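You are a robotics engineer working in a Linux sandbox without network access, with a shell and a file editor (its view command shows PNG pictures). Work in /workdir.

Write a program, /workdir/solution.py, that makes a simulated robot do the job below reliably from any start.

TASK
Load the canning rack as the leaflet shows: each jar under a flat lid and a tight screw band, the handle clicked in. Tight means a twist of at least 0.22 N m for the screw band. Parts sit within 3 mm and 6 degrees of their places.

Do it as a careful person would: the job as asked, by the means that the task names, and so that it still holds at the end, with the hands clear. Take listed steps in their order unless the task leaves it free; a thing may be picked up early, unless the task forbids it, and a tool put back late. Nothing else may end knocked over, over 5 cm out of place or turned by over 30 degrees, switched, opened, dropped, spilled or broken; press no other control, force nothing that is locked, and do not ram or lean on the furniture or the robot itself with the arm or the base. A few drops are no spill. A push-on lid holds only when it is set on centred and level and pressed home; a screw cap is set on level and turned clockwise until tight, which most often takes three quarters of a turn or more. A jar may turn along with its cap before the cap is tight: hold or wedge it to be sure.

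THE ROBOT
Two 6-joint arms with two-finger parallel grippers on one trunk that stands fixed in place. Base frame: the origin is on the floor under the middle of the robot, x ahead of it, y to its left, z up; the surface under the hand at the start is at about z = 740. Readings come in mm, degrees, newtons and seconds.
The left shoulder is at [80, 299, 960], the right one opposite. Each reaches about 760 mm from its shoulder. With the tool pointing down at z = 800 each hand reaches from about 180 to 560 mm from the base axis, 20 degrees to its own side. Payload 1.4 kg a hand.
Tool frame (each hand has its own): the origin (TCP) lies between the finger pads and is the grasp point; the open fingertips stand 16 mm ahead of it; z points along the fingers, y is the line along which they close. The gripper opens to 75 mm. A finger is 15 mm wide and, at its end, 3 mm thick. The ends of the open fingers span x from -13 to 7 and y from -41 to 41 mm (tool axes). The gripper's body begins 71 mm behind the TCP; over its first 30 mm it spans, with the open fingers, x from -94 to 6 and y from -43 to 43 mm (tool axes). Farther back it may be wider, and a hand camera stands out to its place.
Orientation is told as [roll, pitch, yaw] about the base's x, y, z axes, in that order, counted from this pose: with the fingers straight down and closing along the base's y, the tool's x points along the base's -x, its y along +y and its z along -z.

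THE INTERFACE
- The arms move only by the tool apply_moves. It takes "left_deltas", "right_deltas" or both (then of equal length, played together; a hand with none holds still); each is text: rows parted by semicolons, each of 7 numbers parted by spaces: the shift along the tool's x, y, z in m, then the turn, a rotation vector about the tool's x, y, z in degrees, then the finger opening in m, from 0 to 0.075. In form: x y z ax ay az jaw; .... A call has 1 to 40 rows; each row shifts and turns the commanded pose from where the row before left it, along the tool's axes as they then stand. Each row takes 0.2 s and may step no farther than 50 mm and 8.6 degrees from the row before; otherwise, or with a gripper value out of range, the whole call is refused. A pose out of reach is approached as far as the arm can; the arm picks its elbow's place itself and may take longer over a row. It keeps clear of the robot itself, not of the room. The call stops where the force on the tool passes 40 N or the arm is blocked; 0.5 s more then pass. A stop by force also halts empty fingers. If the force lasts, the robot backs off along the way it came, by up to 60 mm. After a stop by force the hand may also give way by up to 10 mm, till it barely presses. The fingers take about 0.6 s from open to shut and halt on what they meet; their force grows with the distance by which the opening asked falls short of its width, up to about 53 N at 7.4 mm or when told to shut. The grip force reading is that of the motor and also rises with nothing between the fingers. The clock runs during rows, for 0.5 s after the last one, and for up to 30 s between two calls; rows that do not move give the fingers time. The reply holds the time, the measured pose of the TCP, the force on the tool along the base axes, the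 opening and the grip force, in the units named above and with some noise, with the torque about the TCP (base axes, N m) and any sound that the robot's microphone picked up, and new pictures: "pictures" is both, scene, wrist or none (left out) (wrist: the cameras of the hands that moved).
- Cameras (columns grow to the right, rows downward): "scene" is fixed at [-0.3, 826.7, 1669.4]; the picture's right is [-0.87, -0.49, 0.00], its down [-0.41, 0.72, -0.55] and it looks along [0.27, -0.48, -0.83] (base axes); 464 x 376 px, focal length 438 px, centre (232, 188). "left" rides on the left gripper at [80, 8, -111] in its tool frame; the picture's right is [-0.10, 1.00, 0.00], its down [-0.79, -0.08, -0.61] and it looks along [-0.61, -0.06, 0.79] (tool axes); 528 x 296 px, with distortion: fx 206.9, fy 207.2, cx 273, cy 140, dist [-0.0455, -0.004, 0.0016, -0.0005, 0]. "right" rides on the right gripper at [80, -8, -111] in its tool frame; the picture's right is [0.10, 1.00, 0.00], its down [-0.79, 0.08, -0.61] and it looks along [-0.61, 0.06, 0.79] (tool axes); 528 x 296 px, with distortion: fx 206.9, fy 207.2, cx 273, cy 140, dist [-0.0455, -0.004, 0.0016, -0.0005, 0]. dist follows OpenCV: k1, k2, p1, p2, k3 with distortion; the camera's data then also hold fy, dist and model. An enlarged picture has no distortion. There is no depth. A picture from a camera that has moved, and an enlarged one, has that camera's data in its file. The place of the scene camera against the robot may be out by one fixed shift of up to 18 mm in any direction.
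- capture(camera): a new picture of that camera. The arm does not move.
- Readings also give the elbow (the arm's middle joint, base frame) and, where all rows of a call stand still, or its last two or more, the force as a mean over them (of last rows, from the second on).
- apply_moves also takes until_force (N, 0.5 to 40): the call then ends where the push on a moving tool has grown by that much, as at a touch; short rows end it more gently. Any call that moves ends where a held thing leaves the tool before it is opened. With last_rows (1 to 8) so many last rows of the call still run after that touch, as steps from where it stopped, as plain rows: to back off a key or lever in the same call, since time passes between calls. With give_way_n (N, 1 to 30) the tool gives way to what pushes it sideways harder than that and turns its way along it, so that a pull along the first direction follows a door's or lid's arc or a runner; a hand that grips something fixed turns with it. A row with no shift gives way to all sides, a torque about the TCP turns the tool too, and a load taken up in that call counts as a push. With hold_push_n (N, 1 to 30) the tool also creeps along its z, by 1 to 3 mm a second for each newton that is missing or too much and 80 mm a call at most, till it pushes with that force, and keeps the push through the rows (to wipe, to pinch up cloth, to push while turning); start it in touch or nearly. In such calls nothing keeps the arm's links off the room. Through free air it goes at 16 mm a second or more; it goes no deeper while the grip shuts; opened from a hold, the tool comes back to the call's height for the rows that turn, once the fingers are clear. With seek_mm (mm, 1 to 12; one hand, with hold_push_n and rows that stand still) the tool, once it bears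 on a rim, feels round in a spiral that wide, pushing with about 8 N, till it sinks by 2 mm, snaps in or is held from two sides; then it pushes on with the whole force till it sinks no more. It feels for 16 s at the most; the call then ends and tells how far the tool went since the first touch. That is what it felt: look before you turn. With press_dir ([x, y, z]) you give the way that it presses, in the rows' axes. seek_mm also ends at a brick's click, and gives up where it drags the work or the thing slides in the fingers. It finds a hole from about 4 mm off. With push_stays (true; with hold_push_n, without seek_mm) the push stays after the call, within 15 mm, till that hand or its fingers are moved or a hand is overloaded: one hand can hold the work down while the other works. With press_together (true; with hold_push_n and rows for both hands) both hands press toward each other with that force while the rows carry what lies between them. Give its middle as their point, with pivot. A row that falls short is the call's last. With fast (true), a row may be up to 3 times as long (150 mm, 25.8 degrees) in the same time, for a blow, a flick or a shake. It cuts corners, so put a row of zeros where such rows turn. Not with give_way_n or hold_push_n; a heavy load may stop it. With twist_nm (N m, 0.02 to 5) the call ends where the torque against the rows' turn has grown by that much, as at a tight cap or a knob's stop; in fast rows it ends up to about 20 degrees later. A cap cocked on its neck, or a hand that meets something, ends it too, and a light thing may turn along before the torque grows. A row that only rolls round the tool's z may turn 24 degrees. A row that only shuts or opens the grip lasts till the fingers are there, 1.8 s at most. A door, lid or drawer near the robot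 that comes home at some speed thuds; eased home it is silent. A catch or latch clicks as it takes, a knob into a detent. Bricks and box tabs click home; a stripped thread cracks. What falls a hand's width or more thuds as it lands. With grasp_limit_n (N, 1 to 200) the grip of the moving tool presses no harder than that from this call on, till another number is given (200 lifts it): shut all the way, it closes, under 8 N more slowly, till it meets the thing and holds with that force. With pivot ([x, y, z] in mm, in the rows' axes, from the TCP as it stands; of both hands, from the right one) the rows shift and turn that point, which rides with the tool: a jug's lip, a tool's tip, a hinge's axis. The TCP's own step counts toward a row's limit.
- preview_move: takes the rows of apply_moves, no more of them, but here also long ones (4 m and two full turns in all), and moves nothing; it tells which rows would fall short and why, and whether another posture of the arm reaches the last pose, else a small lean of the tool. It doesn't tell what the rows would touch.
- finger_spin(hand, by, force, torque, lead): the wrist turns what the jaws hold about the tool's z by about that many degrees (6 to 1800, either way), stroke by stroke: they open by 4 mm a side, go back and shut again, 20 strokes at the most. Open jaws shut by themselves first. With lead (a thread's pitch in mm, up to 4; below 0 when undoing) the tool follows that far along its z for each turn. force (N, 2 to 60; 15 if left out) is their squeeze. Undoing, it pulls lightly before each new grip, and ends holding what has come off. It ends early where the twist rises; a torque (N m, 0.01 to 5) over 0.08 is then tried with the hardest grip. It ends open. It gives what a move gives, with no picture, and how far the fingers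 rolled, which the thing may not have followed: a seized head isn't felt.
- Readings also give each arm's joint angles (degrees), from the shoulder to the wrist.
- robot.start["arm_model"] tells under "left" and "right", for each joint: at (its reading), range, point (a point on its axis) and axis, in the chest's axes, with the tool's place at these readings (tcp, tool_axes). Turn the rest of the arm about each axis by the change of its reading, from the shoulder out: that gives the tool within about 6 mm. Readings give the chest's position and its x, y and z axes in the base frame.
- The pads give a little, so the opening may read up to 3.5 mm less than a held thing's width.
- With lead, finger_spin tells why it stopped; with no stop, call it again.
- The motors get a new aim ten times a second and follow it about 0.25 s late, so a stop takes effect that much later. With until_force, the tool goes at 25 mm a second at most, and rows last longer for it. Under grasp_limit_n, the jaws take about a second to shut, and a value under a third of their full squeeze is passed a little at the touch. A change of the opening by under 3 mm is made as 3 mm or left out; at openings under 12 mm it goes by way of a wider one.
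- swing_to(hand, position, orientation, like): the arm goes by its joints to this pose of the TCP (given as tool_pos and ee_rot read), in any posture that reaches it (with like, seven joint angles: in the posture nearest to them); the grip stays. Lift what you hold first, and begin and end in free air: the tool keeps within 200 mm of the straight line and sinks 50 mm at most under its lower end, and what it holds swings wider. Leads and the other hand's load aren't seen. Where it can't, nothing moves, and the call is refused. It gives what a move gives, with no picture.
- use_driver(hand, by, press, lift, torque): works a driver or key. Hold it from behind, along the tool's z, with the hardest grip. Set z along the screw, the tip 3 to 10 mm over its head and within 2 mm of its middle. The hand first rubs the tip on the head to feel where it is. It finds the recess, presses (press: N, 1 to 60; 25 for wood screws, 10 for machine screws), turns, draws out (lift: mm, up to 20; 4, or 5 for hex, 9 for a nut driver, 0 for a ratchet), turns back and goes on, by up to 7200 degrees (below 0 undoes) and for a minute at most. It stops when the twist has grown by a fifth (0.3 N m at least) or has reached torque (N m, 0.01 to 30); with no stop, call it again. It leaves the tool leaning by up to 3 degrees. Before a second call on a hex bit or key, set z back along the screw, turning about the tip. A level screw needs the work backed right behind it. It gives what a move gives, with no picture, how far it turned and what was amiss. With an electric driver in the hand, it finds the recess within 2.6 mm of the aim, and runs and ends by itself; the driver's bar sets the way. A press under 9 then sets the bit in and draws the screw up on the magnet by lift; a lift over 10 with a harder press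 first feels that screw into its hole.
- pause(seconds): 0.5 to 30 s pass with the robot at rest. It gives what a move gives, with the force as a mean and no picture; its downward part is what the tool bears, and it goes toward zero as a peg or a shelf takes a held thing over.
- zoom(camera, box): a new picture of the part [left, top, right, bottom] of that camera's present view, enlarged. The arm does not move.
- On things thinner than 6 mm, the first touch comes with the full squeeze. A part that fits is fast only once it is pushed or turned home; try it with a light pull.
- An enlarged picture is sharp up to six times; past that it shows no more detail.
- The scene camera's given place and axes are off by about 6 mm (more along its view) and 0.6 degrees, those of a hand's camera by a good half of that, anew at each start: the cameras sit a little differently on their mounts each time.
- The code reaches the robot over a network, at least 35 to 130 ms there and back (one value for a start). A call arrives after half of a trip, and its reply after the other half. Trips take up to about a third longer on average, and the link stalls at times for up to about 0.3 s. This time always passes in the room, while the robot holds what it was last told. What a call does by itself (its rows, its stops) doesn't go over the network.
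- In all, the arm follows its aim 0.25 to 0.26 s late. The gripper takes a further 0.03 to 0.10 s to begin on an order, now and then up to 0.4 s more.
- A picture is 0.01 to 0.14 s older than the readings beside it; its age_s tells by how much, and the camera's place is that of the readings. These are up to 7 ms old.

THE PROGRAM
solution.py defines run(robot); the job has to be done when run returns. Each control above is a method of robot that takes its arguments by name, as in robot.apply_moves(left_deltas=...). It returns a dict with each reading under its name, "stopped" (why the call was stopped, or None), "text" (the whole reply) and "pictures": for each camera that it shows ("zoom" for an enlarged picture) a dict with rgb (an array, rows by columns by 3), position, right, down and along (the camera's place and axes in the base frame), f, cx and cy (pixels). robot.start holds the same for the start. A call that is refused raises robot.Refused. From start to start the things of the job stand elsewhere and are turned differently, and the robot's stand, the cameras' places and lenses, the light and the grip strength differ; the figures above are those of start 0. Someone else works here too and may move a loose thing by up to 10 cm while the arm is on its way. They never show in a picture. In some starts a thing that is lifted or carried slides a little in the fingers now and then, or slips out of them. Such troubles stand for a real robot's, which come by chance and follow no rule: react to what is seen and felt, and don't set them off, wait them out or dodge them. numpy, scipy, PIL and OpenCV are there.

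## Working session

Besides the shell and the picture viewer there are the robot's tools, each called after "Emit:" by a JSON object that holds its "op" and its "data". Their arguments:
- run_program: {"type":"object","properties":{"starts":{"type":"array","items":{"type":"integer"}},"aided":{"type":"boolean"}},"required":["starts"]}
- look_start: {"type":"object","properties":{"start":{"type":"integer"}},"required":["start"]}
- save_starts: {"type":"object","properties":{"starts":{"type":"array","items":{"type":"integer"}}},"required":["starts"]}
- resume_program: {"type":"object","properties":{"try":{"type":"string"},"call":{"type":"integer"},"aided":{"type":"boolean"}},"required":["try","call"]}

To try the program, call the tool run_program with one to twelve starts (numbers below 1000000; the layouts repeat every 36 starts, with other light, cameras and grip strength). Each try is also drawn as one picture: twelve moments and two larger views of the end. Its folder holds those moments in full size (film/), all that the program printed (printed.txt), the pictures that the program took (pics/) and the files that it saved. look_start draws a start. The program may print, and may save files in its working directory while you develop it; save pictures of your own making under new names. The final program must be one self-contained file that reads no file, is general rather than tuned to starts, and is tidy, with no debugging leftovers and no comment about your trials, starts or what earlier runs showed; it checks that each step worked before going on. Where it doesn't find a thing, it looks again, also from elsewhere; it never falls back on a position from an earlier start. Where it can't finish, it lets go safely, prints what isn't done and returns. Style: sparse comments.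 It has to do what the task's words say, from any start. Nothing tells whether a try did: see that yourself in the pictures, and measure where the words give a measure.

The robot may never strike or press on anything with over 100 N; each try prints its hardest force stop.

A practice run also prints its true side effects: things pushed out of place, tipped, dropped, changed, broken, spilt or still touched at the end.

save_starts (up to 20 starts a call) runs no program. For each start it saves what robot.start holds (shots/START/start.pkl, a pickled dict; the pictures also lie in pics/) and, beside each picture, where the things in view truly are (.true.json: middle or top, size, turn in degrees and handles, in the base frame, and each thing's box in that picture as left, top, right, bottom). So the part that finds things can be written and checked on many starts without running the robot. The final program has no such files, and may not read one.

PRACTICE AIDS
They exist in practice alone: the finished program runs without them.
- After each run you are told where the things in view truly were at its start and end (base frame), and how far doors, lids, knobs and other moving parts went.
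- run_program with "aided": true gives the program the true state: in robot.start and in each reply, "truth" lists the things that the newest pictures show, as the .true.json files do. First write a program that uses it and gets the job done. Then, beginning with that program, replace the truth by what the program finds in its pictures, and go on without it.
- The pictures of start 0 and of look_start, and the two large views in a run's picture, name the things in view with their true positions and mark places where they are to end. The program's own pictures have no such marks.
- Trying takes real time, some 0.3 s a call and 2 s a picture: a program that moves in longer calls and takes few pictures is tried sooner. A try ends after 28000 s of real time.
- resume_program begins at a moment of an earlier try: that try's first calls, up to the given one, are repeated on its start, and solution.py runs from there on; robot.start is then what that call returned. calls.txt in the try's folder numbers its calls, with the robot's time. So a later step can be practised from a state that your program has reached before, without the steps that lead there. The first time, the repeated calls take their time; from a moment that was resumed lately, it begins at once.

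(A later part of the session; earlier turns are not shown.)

View /workdir/dev/sheet.png

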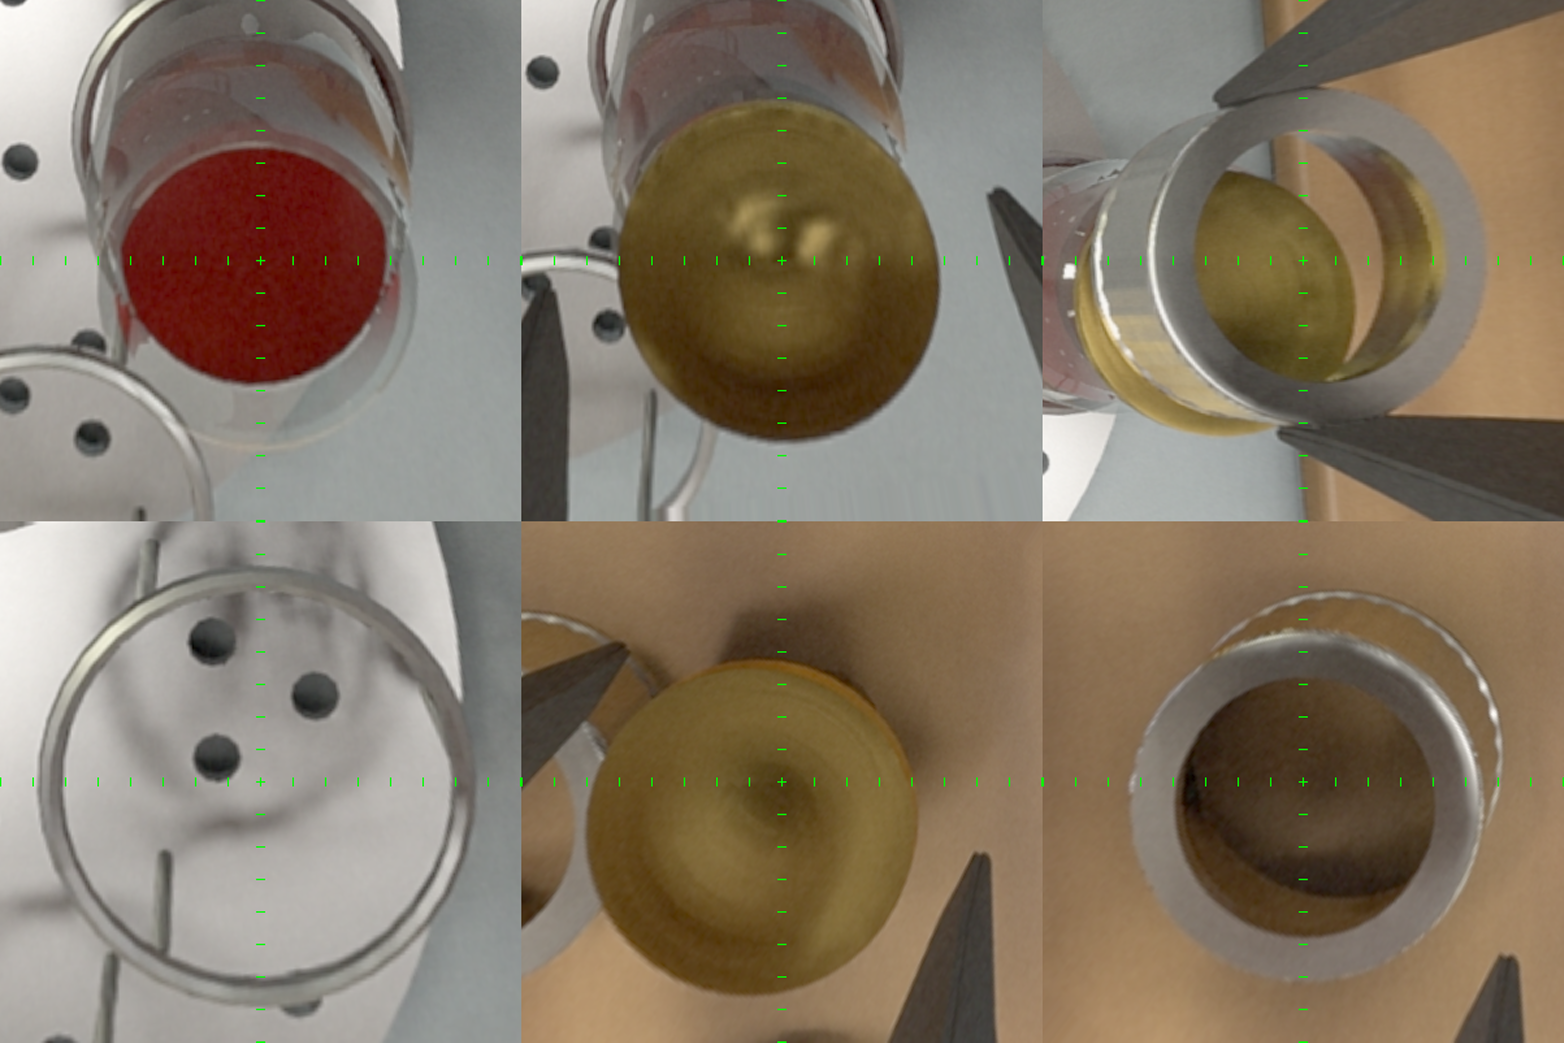

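```bash
cd /workdir; ls -la . dev; cat dev/m_core.py
```

```text
.:
total 56
drwxr-xr-x  7 agent agent  4096 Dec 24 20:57 .
drwxr-xr-x 22 root  root   4096 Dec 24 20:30 ..
drwxr-xr-x  2 agent agent  4096 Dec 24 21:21 dev
drwxr-xr-x  2 agent agent  4096 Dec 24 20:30 pics
drwxr-xr-x 12 agent agent  4096 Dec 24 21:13 runs
drwxr-xr-x 22 agent agent  4096 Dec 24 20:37 shots
-rw-r--r--  1 agent agent 22516 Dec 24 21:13 solution.py
drwxr-xr-x  3 agent agent  4096 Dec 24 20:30 start0

dev:
total 1616
drwxr-xr-x 2 agent agent    4096 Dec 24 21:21 .
drwxr-xr-x 7 agent agent    4096 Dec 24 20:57 ..
-rw-r--r-- 1 agent agent     628 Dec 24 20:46 a1.py
-rw-r--r-- 1 agent agent    1335 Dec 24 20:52 a2.py
-rw-r--r-- 1 agent agent    2169 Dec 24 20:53 a3.py
-rw-r--r-- 1 agent agent    1072 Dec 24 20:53 a4.py
-rw-r--r-- 1 agent agent     902 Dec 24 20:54 a5.py
-rw-r--r-- 1 agent agent     883 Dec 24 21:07 a6.py
-rw-r--r-- 1 agent agent     741 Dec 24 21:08 a7.py
-rw-r--r-- 1 agent agent     735 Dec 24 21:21 a8.py
-rw-r--r-- 1 agent agent    1745 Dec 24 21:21 a9.py
-rw-r--r-- 1 agent agent  112000 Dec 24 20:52 cal.pkl
-rw-r--r-- 1 agent agent     285 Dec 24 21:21 cal0.py
-rw-r--r-- 1 agent agent    1116 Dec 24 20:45 cam0.py
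-rw-r--r-- 1 agent agent    1895 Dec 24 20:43 exp1.py
-rw-r--r-- 1 agent agent    1993 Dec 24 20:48 exp2.py
-rw-r--r-- 1 agent agent    1248 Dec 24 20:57 exp3.py
-rw-r--r-- 1 agent agent    1343 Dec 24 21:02 exp4.py
-rw-r--r-- 1 agent agent    3038 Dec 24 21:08 exp5.py
-rw-r--r-- 1 agent agent    3936 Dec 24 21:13 exp6.py
-rw-r--r-- 1 agent agent    1504 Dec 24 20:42 kin.py
-rw-r--r-- 1 agent agent    1106 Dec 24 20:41 kin0.py
-rw-r--r-- 1 agent agent     782 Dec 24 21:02 logwrap.py
-rw-r--r-- 1 agent agent    1676 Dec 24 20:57 m_cal.py
-rw-r--r-- 1 agent agent   17515 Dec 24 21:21 m_core.py
-rw-r--r-- 1 agent agent    1385 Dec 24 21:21 m_vis.py
-rwxr-xr-x 1 agent agent      61 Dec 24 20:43 mk.sh
-rw-r--r-- 1 agent agent     683 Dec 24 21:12 pl.py
-rw-r--r-- 1 agent agent    2541 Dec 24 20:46 pnp0.py
-rw-r--r-- 1 agent agent     630 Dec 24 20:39 rs.py
-rw-r--r-- 1 agent agent 1393874 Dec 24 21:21 sheet.png
-rw-r--r-- 1 agent agent     780 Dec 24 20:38 sheet.py
-rw-r--r-- 1 agent agent    1324 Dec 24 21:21 tools.py
import copy

import cv2
import numpy as np
from scipy import ndimage
from scipy.optimize import least_squares
from scipy.spatial.transform import Rotation

TABLE, BOARD = 740.0, 750.0
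PLATE = TABLE + 7.0
SIDE = {"left": 1, "right": -1}
DOWN = np.diag([-1.0, 1.0, -1.0])
UP = np.array([0.0, 0.0, 1.0])
Q_LOW = np.array([-148.0, -88, 2, -88, 2, -118])
Q_HIGH = np.array([173.0, 118, 175, 88, 178, 118])


# ---------------------------------------------------------------- geometry

def rx(deg):
    c, s = np.cos(np.radians(deg)), np.sin(np.radians(deg))
    return np.array([[1, 0, 0], [0, c, -s], [0, s, c]])


def ry(deg):
    c, s = np.cos(np.radians(deg)), np.sin(np.radians(deg))
    return np.array([[c, 0, s], [0, 1, 0], [-s, 0, c]])


def rz(deg):
    c, s = np.cos(np.radians(deg)), np.sin(np.radians(deg))
    return np.array([[c, -s, 0], [s, c, 0], [0, 0, 1]])


def rot(vector):
    return cv2.Rodrigues(np.radians(np.asarray(vector, float)))[0]


def rotvec(matrix):
    return Rotation.from_matrix(matrix).as_rotvec(degrees=True)


def polar(radius, deg, z=0.0):
    return np.array([radius * np.cos(np.radians(deg)), radius * np.sin(np.radians(deg)), z])


def bearing(v):
    return float(np.degrees(np.arctan2(v[1], v[0])))


def wrap(deg, period=360.0):
    return (deg + period / 2) % period - period / 2


def flat(v):
    return np.hypot(np.asarray(v)[..., 0], np.asarray(v)[..., 1])


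def at_height(p, z):
    return np.array([p[0], p[1], z], float)


def tool(yaw, tilt):
    """Tool axes with a level closing line, the fingers leaning forward by tilt."""
    return rz(yaw) @ ry(-tilt) @ DOWN


def chain(side, q):
    """Joint origins, joint axes, link mass centres and the tool pose."""
    r1 = rz(-side * q[0])
    r2 = r1 @ ry(q[1])
    r3 = r2 @ ry(q[2] - 90)
    r4 = r3 @ ry(q[3] - 90)
    r5 = r4 @ rx(side * (q[4] - 90))
    r6 = r5 @ rz(side * q[5]) @ DOWN
    base = np.array([60.0, 300.0 * side, 960.0])
    shoulder = base + 20 * r1[:, 0]
    elbow = shoulder + 264 * r2[:, 2]
    wrist = elbow + r3 @ [245, 0, 60]
    hand = wrist - 74 * r4[:, 2]
    origins = np.array([base, shoulder, elbow, wrist, hand, hand])
    axes = np.array([-side * UP, r1[:, 1], r1[:, 1], r1[:, 1], side * r4[:, 0], side * r5[:, 2]])
    centres = np.array([base, shoulder + 130 * r2[:, 2], elbow + r3 @ [120, 0, 55],
                        wrist - 55 * r4[:, 2], hand, hand + r6 @ [15, 0, 80]])
    return origins, axes, centres, hand + r6 @ [44, 0, 166.33], r6


def forward(side, q):
    return chain(side, q)[3:]


def inverse(side, p, axes):
    w = p - axes @ [44, 0, 166.33] - [60, 300 * side, 960]
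    turn = bearing(w)
    m = rz(-turn) @ axes @ DOWN
    pitch = np.arctan2(m[0, 2], m[2, 2])
    u, v = flat(w) - 20 + 74 * np.sin(pitch), w[2] + 74 * np.cos(pitch)
    upper, fore = 264.0, np.hypot(245, 60)
    bend = np.arccos(np.clip((u * u + v * v - upper ** 2 - fore ** 2) / (2 * upper * fore), -1, 1))
    q2 = np.arctan2(u, v) - np.arctan2(fore * np.sin(bend), upper + fore * np.cos(bend))
    q3 = bend + np.arctan2(60, 245)
    return np.degrees([-side * np.radians(turn), q2, q3, pitch - q2 - q3 + np.pi,
                       np.pi / 2 - side * np.arcsin(np.clip(m[1, 2], -1, 1)),
                       side * np.arctan2(m[1, 0], m[1, 1])])


def wrench_torques(side, q, force, moment=(0, 0, 0)):
    """Joint torques (N m) that balance a push and a twist exerted by the tool."""
    origins, axes, _, p, _ = chain(side, q)
    return (np.cross(axes, p - origins) @ force) / 1000 + axes @ moment


def weight_torques(side, q):
    origins, axes, centres, _, _ = chain(side, q)
    mass = np.array([0, 1.47, 0.98, 0.47, 0.4, 0.6])
    moments = np.cumsum((mass[:, None] * centres)[::-1], 0)[::-1]
    lever = moments - np.cumsum(mass[::-1])[::-1, None] * origins
    return (axes[:, 0] * lever[:, 1] - axes[:, 1] * lever[:, 0]) * 9.81e-3


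# ---------------------------------------------------------------- cameras

class View:
    """A picture with its lens and its place in the room."""

    def __init__(self, picture, p, axes):
        self.rgb = picture["rgb"]
        self.p, self.axes = p, axes
        self.focal = np.array([picture["f"], picture.get("fy", picture["f"])])
        self.centre = np.array([picture["cx"], picture["cy"]]) - 0.5
        self.dist = np.array(picture.get("dist", np.zeros(5)), float)

    def placed(self, p, axes):
        other = copy.copy(self)
        other.p, other.axes = p, axes
        return other

    def project(self, points):
        c = (np.asarray(points, float) - self.p) @ self.axes
        depth = np.maximum(c[..., 2], 1e-3)
        x, y = np.clip(c[..., 0] / depth, -1.9, 1.9), np.clip(c[..., 1] / depth, -1.1, 1.1)
        k1, k2, p1, p2, k3 = self.dist
        r2 = x * x + y * y
        gain = 1 + r2 * (k1 + r2 * (k2 + r2 * k3))
        return np.stack([x * gain + 2 * p1 * x * y + p2 * (r2 + 2 * x * x),
                         y * gain + p1 * (r2 + 2 * y * y) + 2 * p2 * x * y], -1) * self.focal + self.centre

    def rays(self, pixels):
        k = np.array([[self.focal[0], 0, self.centre[0]], [0, self.focal[1], self.centre[1]], [0, 0, 1]])
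        n = cv2.undistortPointsIter(np.asarray(pixels, float).reshape(-1, 1, 2), k, self.dist,
                                    None, None, (3, 20, 1e-6)).reshape(-1, 2)
        return np.c_[n, np.ones(len(n))] @ self.axes.T

    def on_plane(self, pixels, z):
        rays = self.rays(pixels)
        return self.p + rays * ((z - self.p[2]) / rays[:, 2])[:, None]

    def inside(self, pixels, margin=2):
        h, w = self.rgb.shape[:2]
        return ((pixels >= margin) & (pixels <= [w - 1 - margin, h - 1 - margin])).all(-1)

    def sample(self, pixels, image=None):
        uv = np.asarray(pixels, np.float32)
        return cv2.remap(self.rgb.astype(np.float32) if image is None else image, uv[..., 0], uv[..., 1],
                         cv2.INTER_LINEAR, borderMode=cv2.BORDER_REPLICATE)

    def from_above(self, centre, half, step=1.0):
        """The picture as seen from straight above on the level of centre, and where it is valid."""
        g = np.arange(-half, half + step / 2, step)
        grid = np.stack(np.broadcast_arrays(centre[0] + g[:, None], centre[1] + g[None], centre[2]), -1)
        pixels = self.project(grid)
        return self.sample(pixels), self.inside(pixels), grid


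# ---------------------------------------------------------------- the rack

RING_RADIUS = 85.0
HOLES = np.array([polar(r, 30 + 60 * k) for r in (40, 106) for k in range(6)]
                 + [polar(RING_RADIUS, 60 * k) + polar(12, 60 * k + 120 * j) for k in range(6) for j in range(3)])


def rack_holes(rack):
    return HOLES @ rz(rack[2]).T + [rack[0], rack[1], PLATE]


def dark_spots(view, centre, half):
    top, valid, grid = view.from_above(at_height(centre, PLATE), half)
    smooth = cv2.GaussianBlur(np.log(top.mean(-1) + 25), (0, 0), 2.8)
    xx, yy, xy = (cv2.Sobel(smooth, -1, i, j) / 4 for i, j in ((2, 0), (0, 2), (1, 1)))
    e = ((xx + yy) / 2 - np.hypot((xx - yy) / 2, xy)) * 2.8 ** 2
    valid = ndimage.binary_erosion(valid, iterations=6)
    i, j = np.nonzero((e == ndimage.maximum_filter(e, 7)) & (e > 0.1) & valid)
    di = (e[i - 1, j] - e[i + 1, j]) / (2 * (e[i - 1, j] - 2 * e[i, j] + e[i + 1, j]) - 1e-9)
    dj = (e[i, j - 1] - e[i, j + 1]) / (2 * (e[i, j - 1] - 2 * e[i, j] + e[i, j + 1]) - 1e-9)
    return grid[i, j] + np.c_[di, dj, 0 * di]


def vote_for_rack(spots, yaws, scales):
    best = (0.0, None, None)
    for yaw in yaws:
        for scale in scales:
            pattern = scale * HOLES @ rz(yaw).T
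            votes = (spots[:, None, :2] - pattern[None, :, :2]).reshape(-1, 2)
            low = votes.min(0)
            cells = np.rint((votes - low) / 2).astype(int)
            tally = np.zeros(cells.max(0) + 1, np.float32)
            np.add.at(tally, tuple(cells.T), 1)
            tally = cv2.GaussianBlur(tally, (7, 7), 1.3, borderType=cv2.BORDER_CONSTANT)
            peak = np.unravel_index(tally.argmax(), tally.shape)
            if tally[peak] > best[0]:
                centre = low + 2 * np.array(peak)
                best = (tally[peak], np.r_[centre, yaw], pattern + at_height(centre, PLATE))
    return best[1:]


def match_rack(view, centre, half, yaws):
    """Rough rack pose, hole numbers and hole pixels in a view whose own pose may be degrees off."""
    spots = dark_spots(view, centre, half)
    if len(spots) < 8:
        return None
    rack, expected = vote_for_rack(spots, yaws, (0.9, 0.95, 1.0, 1.05, 1.1))
    holes, fitted, x = rack_holes(rack), view, np.zeros(6)
    for tolerance in (6, 5, 3, 2):
        gaps = np.linalg.norm(spots[:, None] - expected[None], axis=-1)
        ids = np.nonzero(gaps.min(0) < tolerance)[0]
        if len(ids) < 8:
            return None
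        pixels = fitted.project(spots[gaps.argmin(0)[ids]])

        def misfit(v):
            seen = view.placed(view.p + v[:3], rot(v[3:]) @ view.axes).project(holes[ids])
            return np.r_[(seen - pixels).ravel() / 0.3, v / [25, 25, 25, 5, 5, 5]]

        x = least_squares(misfit, x, loss="soft_l1").x
        fitted = view.placed(view.p + x[:3], rot(x[3:]) @ view.axes)
        spots, expected = dark_spots(fitted, rack, 130), holes
        if len(spots) < 8:
            return None
    return (rack, ids, pixels) if len(ids) >= 13 else None


# ---------------------------------------------------------------- the arms

class Failed(Exception):
    """A step did not work."""


class Arm:
    """One arm: a model of where it truly is, and moves that allow for its soft, sticky joints."""

    FRICTION = np.array([0.3, 1.05, 1.0, 0.7, 0.5, 0.5])
    STIFFNESS = np.radians([80.0, 80, 80, 10, 10, 10])
    # joint offsets, flex, play, camera mount, shift of the whole
    PRIOR = np.r_[np.zeros(6), 0, -0.08, -0.05, -0.8, -0.7, 0, -0.13, -0.06, -0.02, -0.03, -0.07, -0.07, np.zeros(9)]
    SPREAD = np.r_[1, 1.5, 1.5, 3, 3, 3, 0.01, 0.06, 0.06, 0.2, 0.2, 0.01, np.full(6, 0.03),
                   3, 3, 3, 0.35, 0.35, 0.35, 20, 20, 20]

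    def __init__(self, robot, hand):
        self.robot, self.hand, self.side = robot, hand, SIDE[hand]
        self.base = np.array([60.0, 300.0 * self.side, 960.0])
        self.model = self.PRIOR.copy()
        self.sense, self.load = np.zeros(6), 0.0
        self.q = None
        self.take(robot.start)
        self.command = self.read
        self.jaw = self.width
        picture = robot.start["pictures"][hand]
        self.mount = self.read[1].T @ (np.array(picture["position"]) - self.read[0])
        self.mount_axes = self.read[1].T @ np.array([picture[k] for k in ("right", "down", "along")]).T

    def take(self, reply):
        self.reply = reply
        angles = Rotation.from_euler("xyz", reply[self.hand + "_ee_rot"], degrees=True)
        self.read = np.array(reply[self.hand + "_tool_pos"], float), angles.as_matrix() @ DOWN
        q = inverse(self.side, *self.read)
        if self.q is not None:
            self.sense = np.clip(self.sense + (q - self.q) / 0.3, -1, 1)
        self.q, self.width = q, reply[self.hand + "_grip_width"]

    def state(self):
        torques = weight_torques(self.side, self.q) + wrench_torques(self.side, self.q, self.load * UP)
        return self.q, torques, self.sense

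    def pose(self, state=None, model=None):
        q, torques, sense = state or self.state()
        m = self.model if model is None else model
        p, axes = forward(self.side, q + m[:6] + m[6:12] * torques + m[12:18] * sense)
        return p + m[24:27], axes

    def camera(self, state=None, model=None):
        m = self.model if model is None else model
        p, axes = self.pose(state, m)
        return p + axes @ (self.mount + m[18:21]), axes @ rot(m[21:24]) @ self.mount_axes

    def joints(self, p, axes):
        """Readings at which the tool truly has this pose."""
        m = self.model
        q = inverse(self.side, p - m[24:27], axes)
        torques = weight_torques(self.side, q) + wrench_torques(self.side, q, self.load * UP)
        return q - m[:6] - m[6:12] * torques - m[12:18] * self.sense

    def reaches(self, p, axes, margin=3.0):
        q = self.joints(p, axes)
        return bool((q > Q_LOW + margin).all() and (q < Q_HIGH - margin).all() and q[2] > 24 + margin)

    def look(self, box=None):
        if box is None:
            picture = self.robot.capture(camera=self.hand)["pictures"][self.hand]
        else:
            picture = self.robot.zoom(camera=self.hand, box=[int(v) for v in box])["pictures"]["zoom"]
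        return View(picture, *self.camera())

    def send(self, aims, wait=3, **options):
        """Plays joint aims as rows of tool steps, then stands still for some rows."""
        p, axes = self.command
        rows = []
        for aim in aims:
            goal, goal_axes = forward(self.side, np.clip(aim, Q_LOW + 0.3, Q_HIGH - 0.3))
            turn = rotvec(axes.T @ goal_axes)
            n = int(max(np.linalg.norm(goal - p) / 48, np.linalg.norm(turn) / 8.3)) + 1
            shift = (goal - p) / n
            for _ in range(n):
                p = p + shift
                rows.append((np.r_[axes.T @ shift / 1000, turn / n], p, axes @ rot(turn / n)))
                axes = rows[-1][2]
        rows += [(np.zeros(6), p, axes)] * wait
        for k in range(0, len(rows), 40):
            part = rows[k:k + 40]
            text = ";".join(" ".join(f"{v:.6f}" for v in (*r[0], self.jaw / 1000)) for r in part)
            self.take(self.robot.apply_moves(**{self.hand + "_deltas": text}, pictures="none", **options))
            if self.reply["stopped"]:
                self.command = self.read
                return False
            self.command = part[-1][1:]
        return True

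    def sag(self, q, force=(0, 0, 0), moment=(0, 0, 0)):
        return wrench_torques(self.side, q, self.load * UP + force, moment) / self.STIFFNESS

    def follow(self, poses, wait=3, force=(0, 0, 0)):
        aims, last, sense = [], self.q, self.sense.copy()
        for p, axes in poses:
            q = self.joints(p, axes)
            sense = np.clip(sense + (q - last) / 0.15, -1, 1)
            aims.append(q + self.FRICTION * sense + self.sag(q, force))
            last = q
        return self.send(aims, wait)

    def line(self, start, end, step=30.0, turn=6.0):
        (p0, axes0), (p1, axes1) = start, end
        frames = [rz(-bearing(p - self.base)) @ axes for p, axes in (start, end)]
        angles = [Rotation.from_matrix(f @ DOWN).as_euler("ZYX", degrees=True) for f in frames]
        swing = np.abs(angles[1] - angles[0]).max() + abs(bearing(p1 - self.base) - bearing(p0 - self.base))
        n = int(max(np.linalg.norm(p1 - p0) / step, swing / turn)) + 1
        poses = []
        for t in np.arange(1, n + 1) / n:
            p, a = p0 + t * (p1 - p0), angles[0] + t * (angles[1] - angles[0])
            poses.append((p, rz(bearing(p - self.base) + a[0]) @ ry(a[1]) @ rx(a[2]) @ DOWN))
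        return poses

    def move(self, p, axes=None, step=30.0, wait=4, force=(0, 0, 0)):
        here = self.pose()
        return self.follow(self.line(here, (p, here[1] if axes is None else axes), step), wait, force)

    def point(self, offset):
        p, axes = self.pose()
        return p + axes @ offset

    def lead(self):
        return inverse(self.side, *self.command) - self.q

    def trim(self, target, offset, within=0.4, tries=5, force=(0, 0, 0)):
        """Brings a point that rides with the tool over the target, with the wrist, which sticks least."""
        for _ in range(tries):
            error = (target - self.point(offset))[:2]
            if flat(error) < within:
                return True
            origins, axes = chain(self.side, self.q)[:2]
            here = self.read[0] + self.read[1] @ offset
            slope = np.radians(np.cross(axes[3:5], here - origins[3:5])[:, :2].T)
            step = np.zeros(6)
            step[3:5] = np.clip(np.linalg.solve(slope, error), -2, 2)
            sag = self.sag(self.q, force)
            lead, way = self.lead() - sag, np.sign(step)
            push = np.where(lead * way > 0.8 * self.FRICTION, lead, self.FRICTION * way)
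            self.send([self.q + sag + np.where(np.abs(step) > 0.04, step + push, 0.3 * lead)], 2)
        return flat(target - self.point(offset)) < 2 * within

    def grip(self, opening, wait=3, **options):
        self.jaw = opening
        self.send([], wait, **options)
        return self.width

    def calibrate(self, sightings, rack):
        """Fits the model and the rack's pose to the holes seen from several postures."""
        nominal = inverse(self.side, self.base + [330, 0, -100], DOWN)
        nominal = (nominal, weight_torques(self.side, nominal), np.zeros(6))

        def misfit(x):
            model = self.PRIOR + x[:-3] * self.SPREAD
            holes = rack_holes(rack + x[-3:])
            out = [(view.placed(*self.camera(state, model)).project(holes[ids]) - pixels).ravel()
                   * 207 / view.focal[0] / 0.6 for view, state, ids, pixels in sightings]
            drift = self.pose(nominal, model)[0] - forward(self.side, nominal[0])[0]
            return np.r_[np.concatenate(out), x[:-3], drift / 6]

        fit = least_squares(misfit, np.r_[(self.model - self.PRIOR) / self.SPREAD, 0, 0, 0])
        fit = least_squares(misfit, fit.x, loss="soft_l1", max_nfev=8)
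        self.model = self.PRIOR + fit.x[:-3] * self.SPREAD
        return rack + fit.x[-3:], 0.6 * np.sqrt(np.mean(fit.fun[:-30] ** 2))
```

```bash
cd /workdir/dev; cat m_cal.py m_vis.py cal0.py logwrap.py mk.sh tools.py pl.py a9.py exp6.py
```

```text
def aimed_pose(arm, target, yaw, tilt, distance):
    """Tool pose that shows the target in the free upper half of the hand's picture."""
    axes = tool(yaw, tilt)
    return target - axes @ (arm.mount + distance * np.array([-0.3, 0, 0.954])), axes


def calibrate_left(arm):
    rack, sightings = None, []
    for reach, turn, tilt in ((260, -8, 0), (380, -8, 8), (300, 15, 0), (300, -30, 0)):
        arm.move(arm.base + polar(reach, turn, 40), tool(turn, tilt), wait=6)
        view = arm.look()
        found = match_rack(view, arm.base + polar(reach + 90, turn), 260, np.arange(0, 60, 3))
        if found:
            rack = found[0]
            sightings.append((view, arm.state(), *found[1:]))
            break
    rack, rms = arm.calibrate(sightings, rack)
    centre = at_height(rack, PLATE)
    turn = bearing(centre - arm.base)
    for yaw, tilt, distance in ((0, -10, 300), (70, 0, 300), (60, 12, 250), (0, 25, 240), (-60, 12, 250), (-70, 0, 300), (0, 0, 230)):
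        for extra in range(0, 30, 3):
            p, axes = aimed_pose(arm, centre, turn + yaw, tilt + extra, distance)
            p[2] = max(p[2], 850 if abs(yaw) < 30 else 900)
            if arm.reaches(p, axes):
                break
        else:
            continue
        arm.move(p, axes, wait=6)
        view = arm.look()
        found = match_rack(view, rack, 170, rack[2] + np.array([-3, 0, 3]))
        if found:
            sightings.append((view, arm.state(), *found[1:]))
            rack, rms = arm.calibrate(sightings, rack)
        print('cal', yaw, tilt + extra, p.round(), found and len(found[1]), rack.round(1), round(rms, 2))
    print(arm.model.round(2))
    return rack


# ---------------------------------------------------------------- round things

def tones(rgb):
    """Colour planes in which edges count alike in shade and in glare."""
    r, g, b = np.moveaxis(np.log(np.asarray(rgb, np.float32) + 12), -1, 0)
    return np.stack([(r + g + b) / 4, 1.2 * (r - g), g - b], -1)


def circle(centre, axes, radius, degrees):
    a = np.radians(degrees)
    return centre + radius * (np.cos(a)[:, None] * axes[:, 0] + np.sin(a)[:, None] * axes[:, 1])


def edge_profiles(view, points, ahead, reach):
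    """Edge strength across an outline, every half pixel."""
    pixels = view.project(points)
    along = view.project(ahead) - pixels
    along /= np.linalg.norm(along, axis=1, keepdims=True) + 1e-9
    normals = np.c_[along[:, 1], -along[:, 0]]
    offsets = np.arange(-reach - 1, reach + 1.1, 0.5)
    grid = pixels[:, None] + offsets[None, :, None] * normals[:, None]
    if not hasattr(view, "soft"):
        view.soft = cv2.GaussianBlur(view.rgb.astype(np.float32), (0, 0), 0.7)
    colour = sum(view.sample(grid + s * along[:, None], view.soft) for s in (-1.5, 0, 1.5)) / 3
    t = tones(colour)
    strength = np.linalg.norm(t[:, 4:] - t[:, :-4], axis=-1)
    sharp = np.linalg.norm(colour[:, 3:-1] - colour[:, 1:-3], axis=-1)
    usable = view.inside(grid[:, 2:-2])
    return pixels, normals, offsets[2:-2], strength * usable, sharp * usable
MODEL0=np.array([0.0396, -2.5171, 0.4439, 1.4313, 1.5588, 1.6598, -0.0, -0.1294, -0.2274, -0.5078, -0.6783, -0.0, -0.1252, -0.0549, -0.0336, -0.1167, -0.0941, -0.0626, -0.9799, 0.9683, 1.4467, -0.132, 0.4819, -0.0484, 11.0324, -2.7819, -3.0959]);RACK0=np.array([402.63, 291.91, 32.4])
import pickle, time
class Logged:
    def __init__(self, robot):
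        self._r = robot; self.start = robot.start; self.Refused = robot.Refused; self._n = 0; self.note = None
        self._f = open('log.pkl', 'wb'); self._put('start', {}, robot.start)
    def _put(self, name, kw, r):
        d = dict(r); d['wall'] = time.time(); d['cpu'] = time.process_time(); d['note'] = self.note; self.note = None; d['pictures'] = {c: {k: v for k, v in p.items() if k != 'rgb'} for c, p in (r.get('pictures') or {}).items()}
        pickle.dump((self._n, name, kw, d), self._f); self._f.flush()
    def __getattr__(self, name):
        fn = getattr(self._r, name)
        def call(**kw):
            self._n += 1
            r = fn(**kw); self._put(name, kw, r); return r
        return call
#!/bin/bash
cd /workdir/dev; cat "$@" > /workdir/solution.py
import pickle,glob,json,numpy as np,cv2,sys
from PIL import Image
sys.path.insert(0,'/workdir/dev')
from sheet import sheet
np.set_printoptions(precision=2,suppress=True,linewidth=170)
def rundir(n): return glob.glob('/workdir/runs/'+('%03d_start%d'%n if isinstance(n,tuple) else '%03d_*'%int(n)))[0]
def loadpic(f):
    d=json.load(open(f[:-4]+'.json')); d={k:(np.array(v) if isinstance(v,list) else v) for k,v in d.items()}
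    d['rgb']=np.array(Image.open(f).convert('RGB')); d['file']=f; return d
def loadlog(n,pics=True):
    d=rundir(n); f=open(d+'/log.pkl','rb'); L=[]
    while True:
        try: L.append(pickle.load(f))
        except EOFError: break
    if pics:
        files={c:sorted(glob.glob(d+f'/pics/*_{c}.png'),key=lambda s:int(s.split('/')[-1].split('_')[0])) for c in ['scene','left','right','zoom']}
        for e in L:
            for c,p in e[3]['pictures'].items():
                if files[c]: p['file']=files[c].pop(0)
    return L
def rgb(p):
    if 'rgb' not in p: p['rgb']=np.array(Image.open(p['file']).convert('RGB'))
    return p
def show(ims,cols=2,s=1): sheet(ims,cols,'/workdir/dev/sheet.png',s)
def pose_of(r,h):
    from scipy.spatial.transform import Rotation
    return np.array(r[h+'_tool_pos']),Rotation.from_euler('xyz',r[h+'_ee_rot'],degrees=True).as_matrix()@np.diag([-1.,1,-1])
from tools import *
# pl.py run[:start] cols scale [from to] : wrist/zoom pictures of a log, labelled with call numbers
a=sys.argv[1].split(':'); L=loadlog((int(a[0]),int(a[1])) if len(a)>1 else int(a[0]))
sel=sys.argv[4:]
def want(n):
    if not sel: return True
    for s in sel:
        if '-' in s:
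            x,y=s.split('-')
            if int(x)<=n<=int(y): return True
        elif int(s)==n: return True
ims=[]
for n,name,kw,r in L[1:]:
    for c,p in r['pictures'].items():
        if (c!='scene' or sel) and want(n):
            im=rgb(p)['rgb'].copy(); cv2.putText(im,str(n),(4,16),0,.55,(0,255,255),2); ims.append(im)
show(ims[:30],int(sys.argv[2]),float(sys.argv[3]))
from tools import *
exec(open('m_core.py').read()); exec(open('m_vis.py').read()); exec(open('cal0.py').read())
class Fake:
    def __init__(s,L): s.start=L[0][3]
def replay(run,hand='left',model=None):
    L=loadlog(run); arm=Arm(Fake(L),hand); out={}
    if model is not None: arm.model=model
    for n,name,kw,r in L[1:]:
        if hand+'_tool_pos' in r: arm.take(r)
        for c,p in r['pictures'].items():
            if kw.get('camera')==hand: out[n]=(View(rgb(p),*arm.camera()),arm.state(),arm.pose(),r.get('truth'),arm.width)
    return arm,out
if __name__=='__main__':
    arm,V=replay(6,model=MODEL0); S=[]
    for n,(v,st,*_) in V.items():
        if v.focal[0]<210:
            f=match_rack(v,RACK0,170,RACK0[2]+np.array([-3,0,3]))
            if f: S.append((v,st,*f[1:]))
    rack,rms=arm.calibrate(S,RACK0); print(rack,rms,arm.model)
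    open('cal0.py','w').write(f"MODEL0=np.array({arm.model.round(4).tolist()});RACK0=np.array({rack.round(2).tolist()})\n")
    ims=[]; off=np.r_[rack[:2]-[404,290],0]
    arm,V=replay(9,model=arm.model)
    ims.append(V[23][0].from_above(np.array([399,375,815])+off,40,.2)[0]); ims.append(V[49][0].from_above(np.array([405,377,823])+off,40,.2)[0]);ims.append(V[63][0].from_above(np.array([399,375,843])+off,40,.2)[0])
    arm,V=replay(8,model=arm.model)
    ims.append(V[22][0].from_above(at_height(rack,776.5)+polar(85,rack[2]+60),40,.2)[0]); ims.append(V[34][0].from_above(np.array([352,80,771])+off,40,.2)[0]); ims.append(V[62][0].from_above(np.array([436,80,764])+off,40,.2)[0])
    ims=[(255*(i/255)**.6).astype(np.uint8) for i in ims]
    for im in ims:
        for k in range(0,401,25): cv2.line(im,(k,197),(k,203),(0,255,0)); cv2.line(im,(197,k),(203,k),(0,255,0))
    show(ims,3,1.3)
def T(robot,name,near,r=None):
    r=r or robot.capture(camera='left')
    c=[t for t in r['truth'] if name in t['name']]
    if not c: return None
    t=min(c,key=lambda t:flat(np.array(t['centre'])-at_height(near,0))); return t['centre'],t['yaw'],t['tilt']
def snd(r): return {k:v for k,v in r.items() if 'sound' in k or 'hear' in k}
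def run(robot):
    robot=Logged(robot); np.set_printoptions(precision=1,suppress=True,linewidth=160)
    L,R=Arm(robot,'left'),Arm(robot,'right'); L.model=MODEL0; rack=RACK0; Z=np.zeros(3)
    R.move(np.array([250,-380,1000.]),tool(-20,0))
    off=np.r_[rack[:2]-[404,290],0]
    j=np.array([380,511,824.])+off; ax=tool(33,10)
    L.move(j+[0,0,100],ax)
    for k in range(3):
        L.move(j+[0,0,40],ax); j2=np.array(T(robot,'jar',j)[0])+off+[0,0,37]; print('jar',j2)
        if flat(j2-j)<3: break
        j=j2
    L.move(j+[0,0,-12],ax,step=15); L.trim(j,Z)
    print('w',L.grip(0,grasp_limit_n=30)); L.load=2.0; h=L.pose()[1].T@(j-L.pose()[0])
    L.move(j+[0,0,90],ax,step=15,wait=1)
    ring=at_height(rack,PLATE+74)+polar(85,rack[2]+60); ax=tool(12,10)
    L.move(ring+[0,0,90]-ax@h,ax,wait=1); L.move(ring+[0,0,42]-ax@h,ax,step=10); print('a',L.point(h)-ring)
    L.trim(ring,h); print('b',L.point(h)-ring); L.look()
    L.move(ring+[0,0,20]-ax@h,ax,step=6,wait=2); print('c',L.point(h)-ring)
    L.move(ring+[0,0,-8]-ax@h,ax,step=6); print('d',L.point(h)-ring,L.reply['left_mean force'],snd(L.reply))
    L.load=0; L.grip(68); print('e',L.point(h)-ring)
    L.jaw=75; L.move(ring+[0,0,40],ax,step=15); L.look([160,20,380,150]); t=T(robot,'jar',ring); print('jar',t,ring-off,robot._n)
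    ring[:2]=(np.array(t[0])+off)[:2]
    lid=np.array([352,80,770.])+off; ax=tool(-30,10); G=np.array([1,0,12.])
    L.move(ring+[0,0,60],ax,wait=0); L.move(at_height(lid,875),ax,wait=0); L.jaw=62; L.move(lid+[0,0,15]-ax@G,ax,step=15); print(T(robot,'lid',lid))
    L.move(lid-ax@G,ax,step=5); L.trim(lid,G)
    print('w',L.grip(0,grasp_limit_n=10),L.reply['left_gripper_force']); h=L.pose()[1].T@(lid-L.pose()[0])
    L.move(at_height(lid,850),ax,step=15,wait=0); ax=tool(12,10)
    L.move(ring+[0,0,25]-ax@h,ax); L.look([160,50,380,180]); L.move(ring+[0,0,7]-ax@h,ax,step=5); L.trim(ring,h); print('g',L.point(h)-ring); L.look([160,50,380,180])
    L.move(ring+[0,0,-4]-ax@h,ax,step=3); print('h',L.point(h)-ring,snd(L.reply)); L.look([160,50,380,180])
    L.grip(62); L.move(ring+[0,0,30],ax,step=10); L.look([160,20,380,150]); print('lid',T(robot,'lid',ring),robot._n)
    band=np.array([436,80,757.])+off; ax=tool(-30,10); L.jaw=70
    L.move(ring+[0,0,60],ax,wait=0); L.move(at_height(band,875),ax,wait=0); L.move(band+[0,0,25]-ax@G,ax,step=15); print(T(robot,'band',band))
    L.move(band+[0,0,0]-ax@G,ax,step=5); L.trim(band,G); print('j',L.point(G)-band)
    print('w',L.grip(0,grasp_limit_n=30),L.reply['left_gripper_force']); h=L.pose()[1].T@(band-L.pose()[0])
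    L.move(at_height(band,860),ax,step=15,wait=0); ax=tool(100,10)
    L.move(ring+[0,0,35]-ax@h,ax); L.move(ring+[0,0,15]-ax@h,ax,step=5); L.trim(ring,h); print('k',L.point(h)-ring); L.look([160,50,380,180])
    print('call',robot._n); pickle.dump((L.command,h,ring),open('S.pkl','wb'))
    L.move(ring+[0,0,-8]-ax@h,ax,step=3); print('l',L.point(h)-ring,L.reply['left_mean force'],snd(L.reply))
    def report(tag):
        r=robot.zoom(camera='left',box=[200,60,340,160]); d=rotvec(L.command[1]@L.read[1].T)
        print(tag,L.point(h)-ring,'lag',d,L.reply['left_mean force'],L.reply['left_torque'],L.width,T(robot,'jar',ring,r),T(robot,'band',ring,r),snd(L.reply))
    for s in range(3):
        for yaw in range(70,-90,-30):
            ax=tool(yaw,10); L.move(ring+[0,0,-12]-ax@h,ax); report((s,yaw))
            if abs(rotvec(L.command[1]@L.read[1].T)[2])>6: return
        z=L.point(h)[2]-ring[2]; L.move(ring+[0,0,z]-ax@h,ax,wait=1); L.grip(66); ax=tool(100,10); L.move(ring+[0,0,z+1]-ax@h,ax); L.trim(ring,h); L.grip(0)
```

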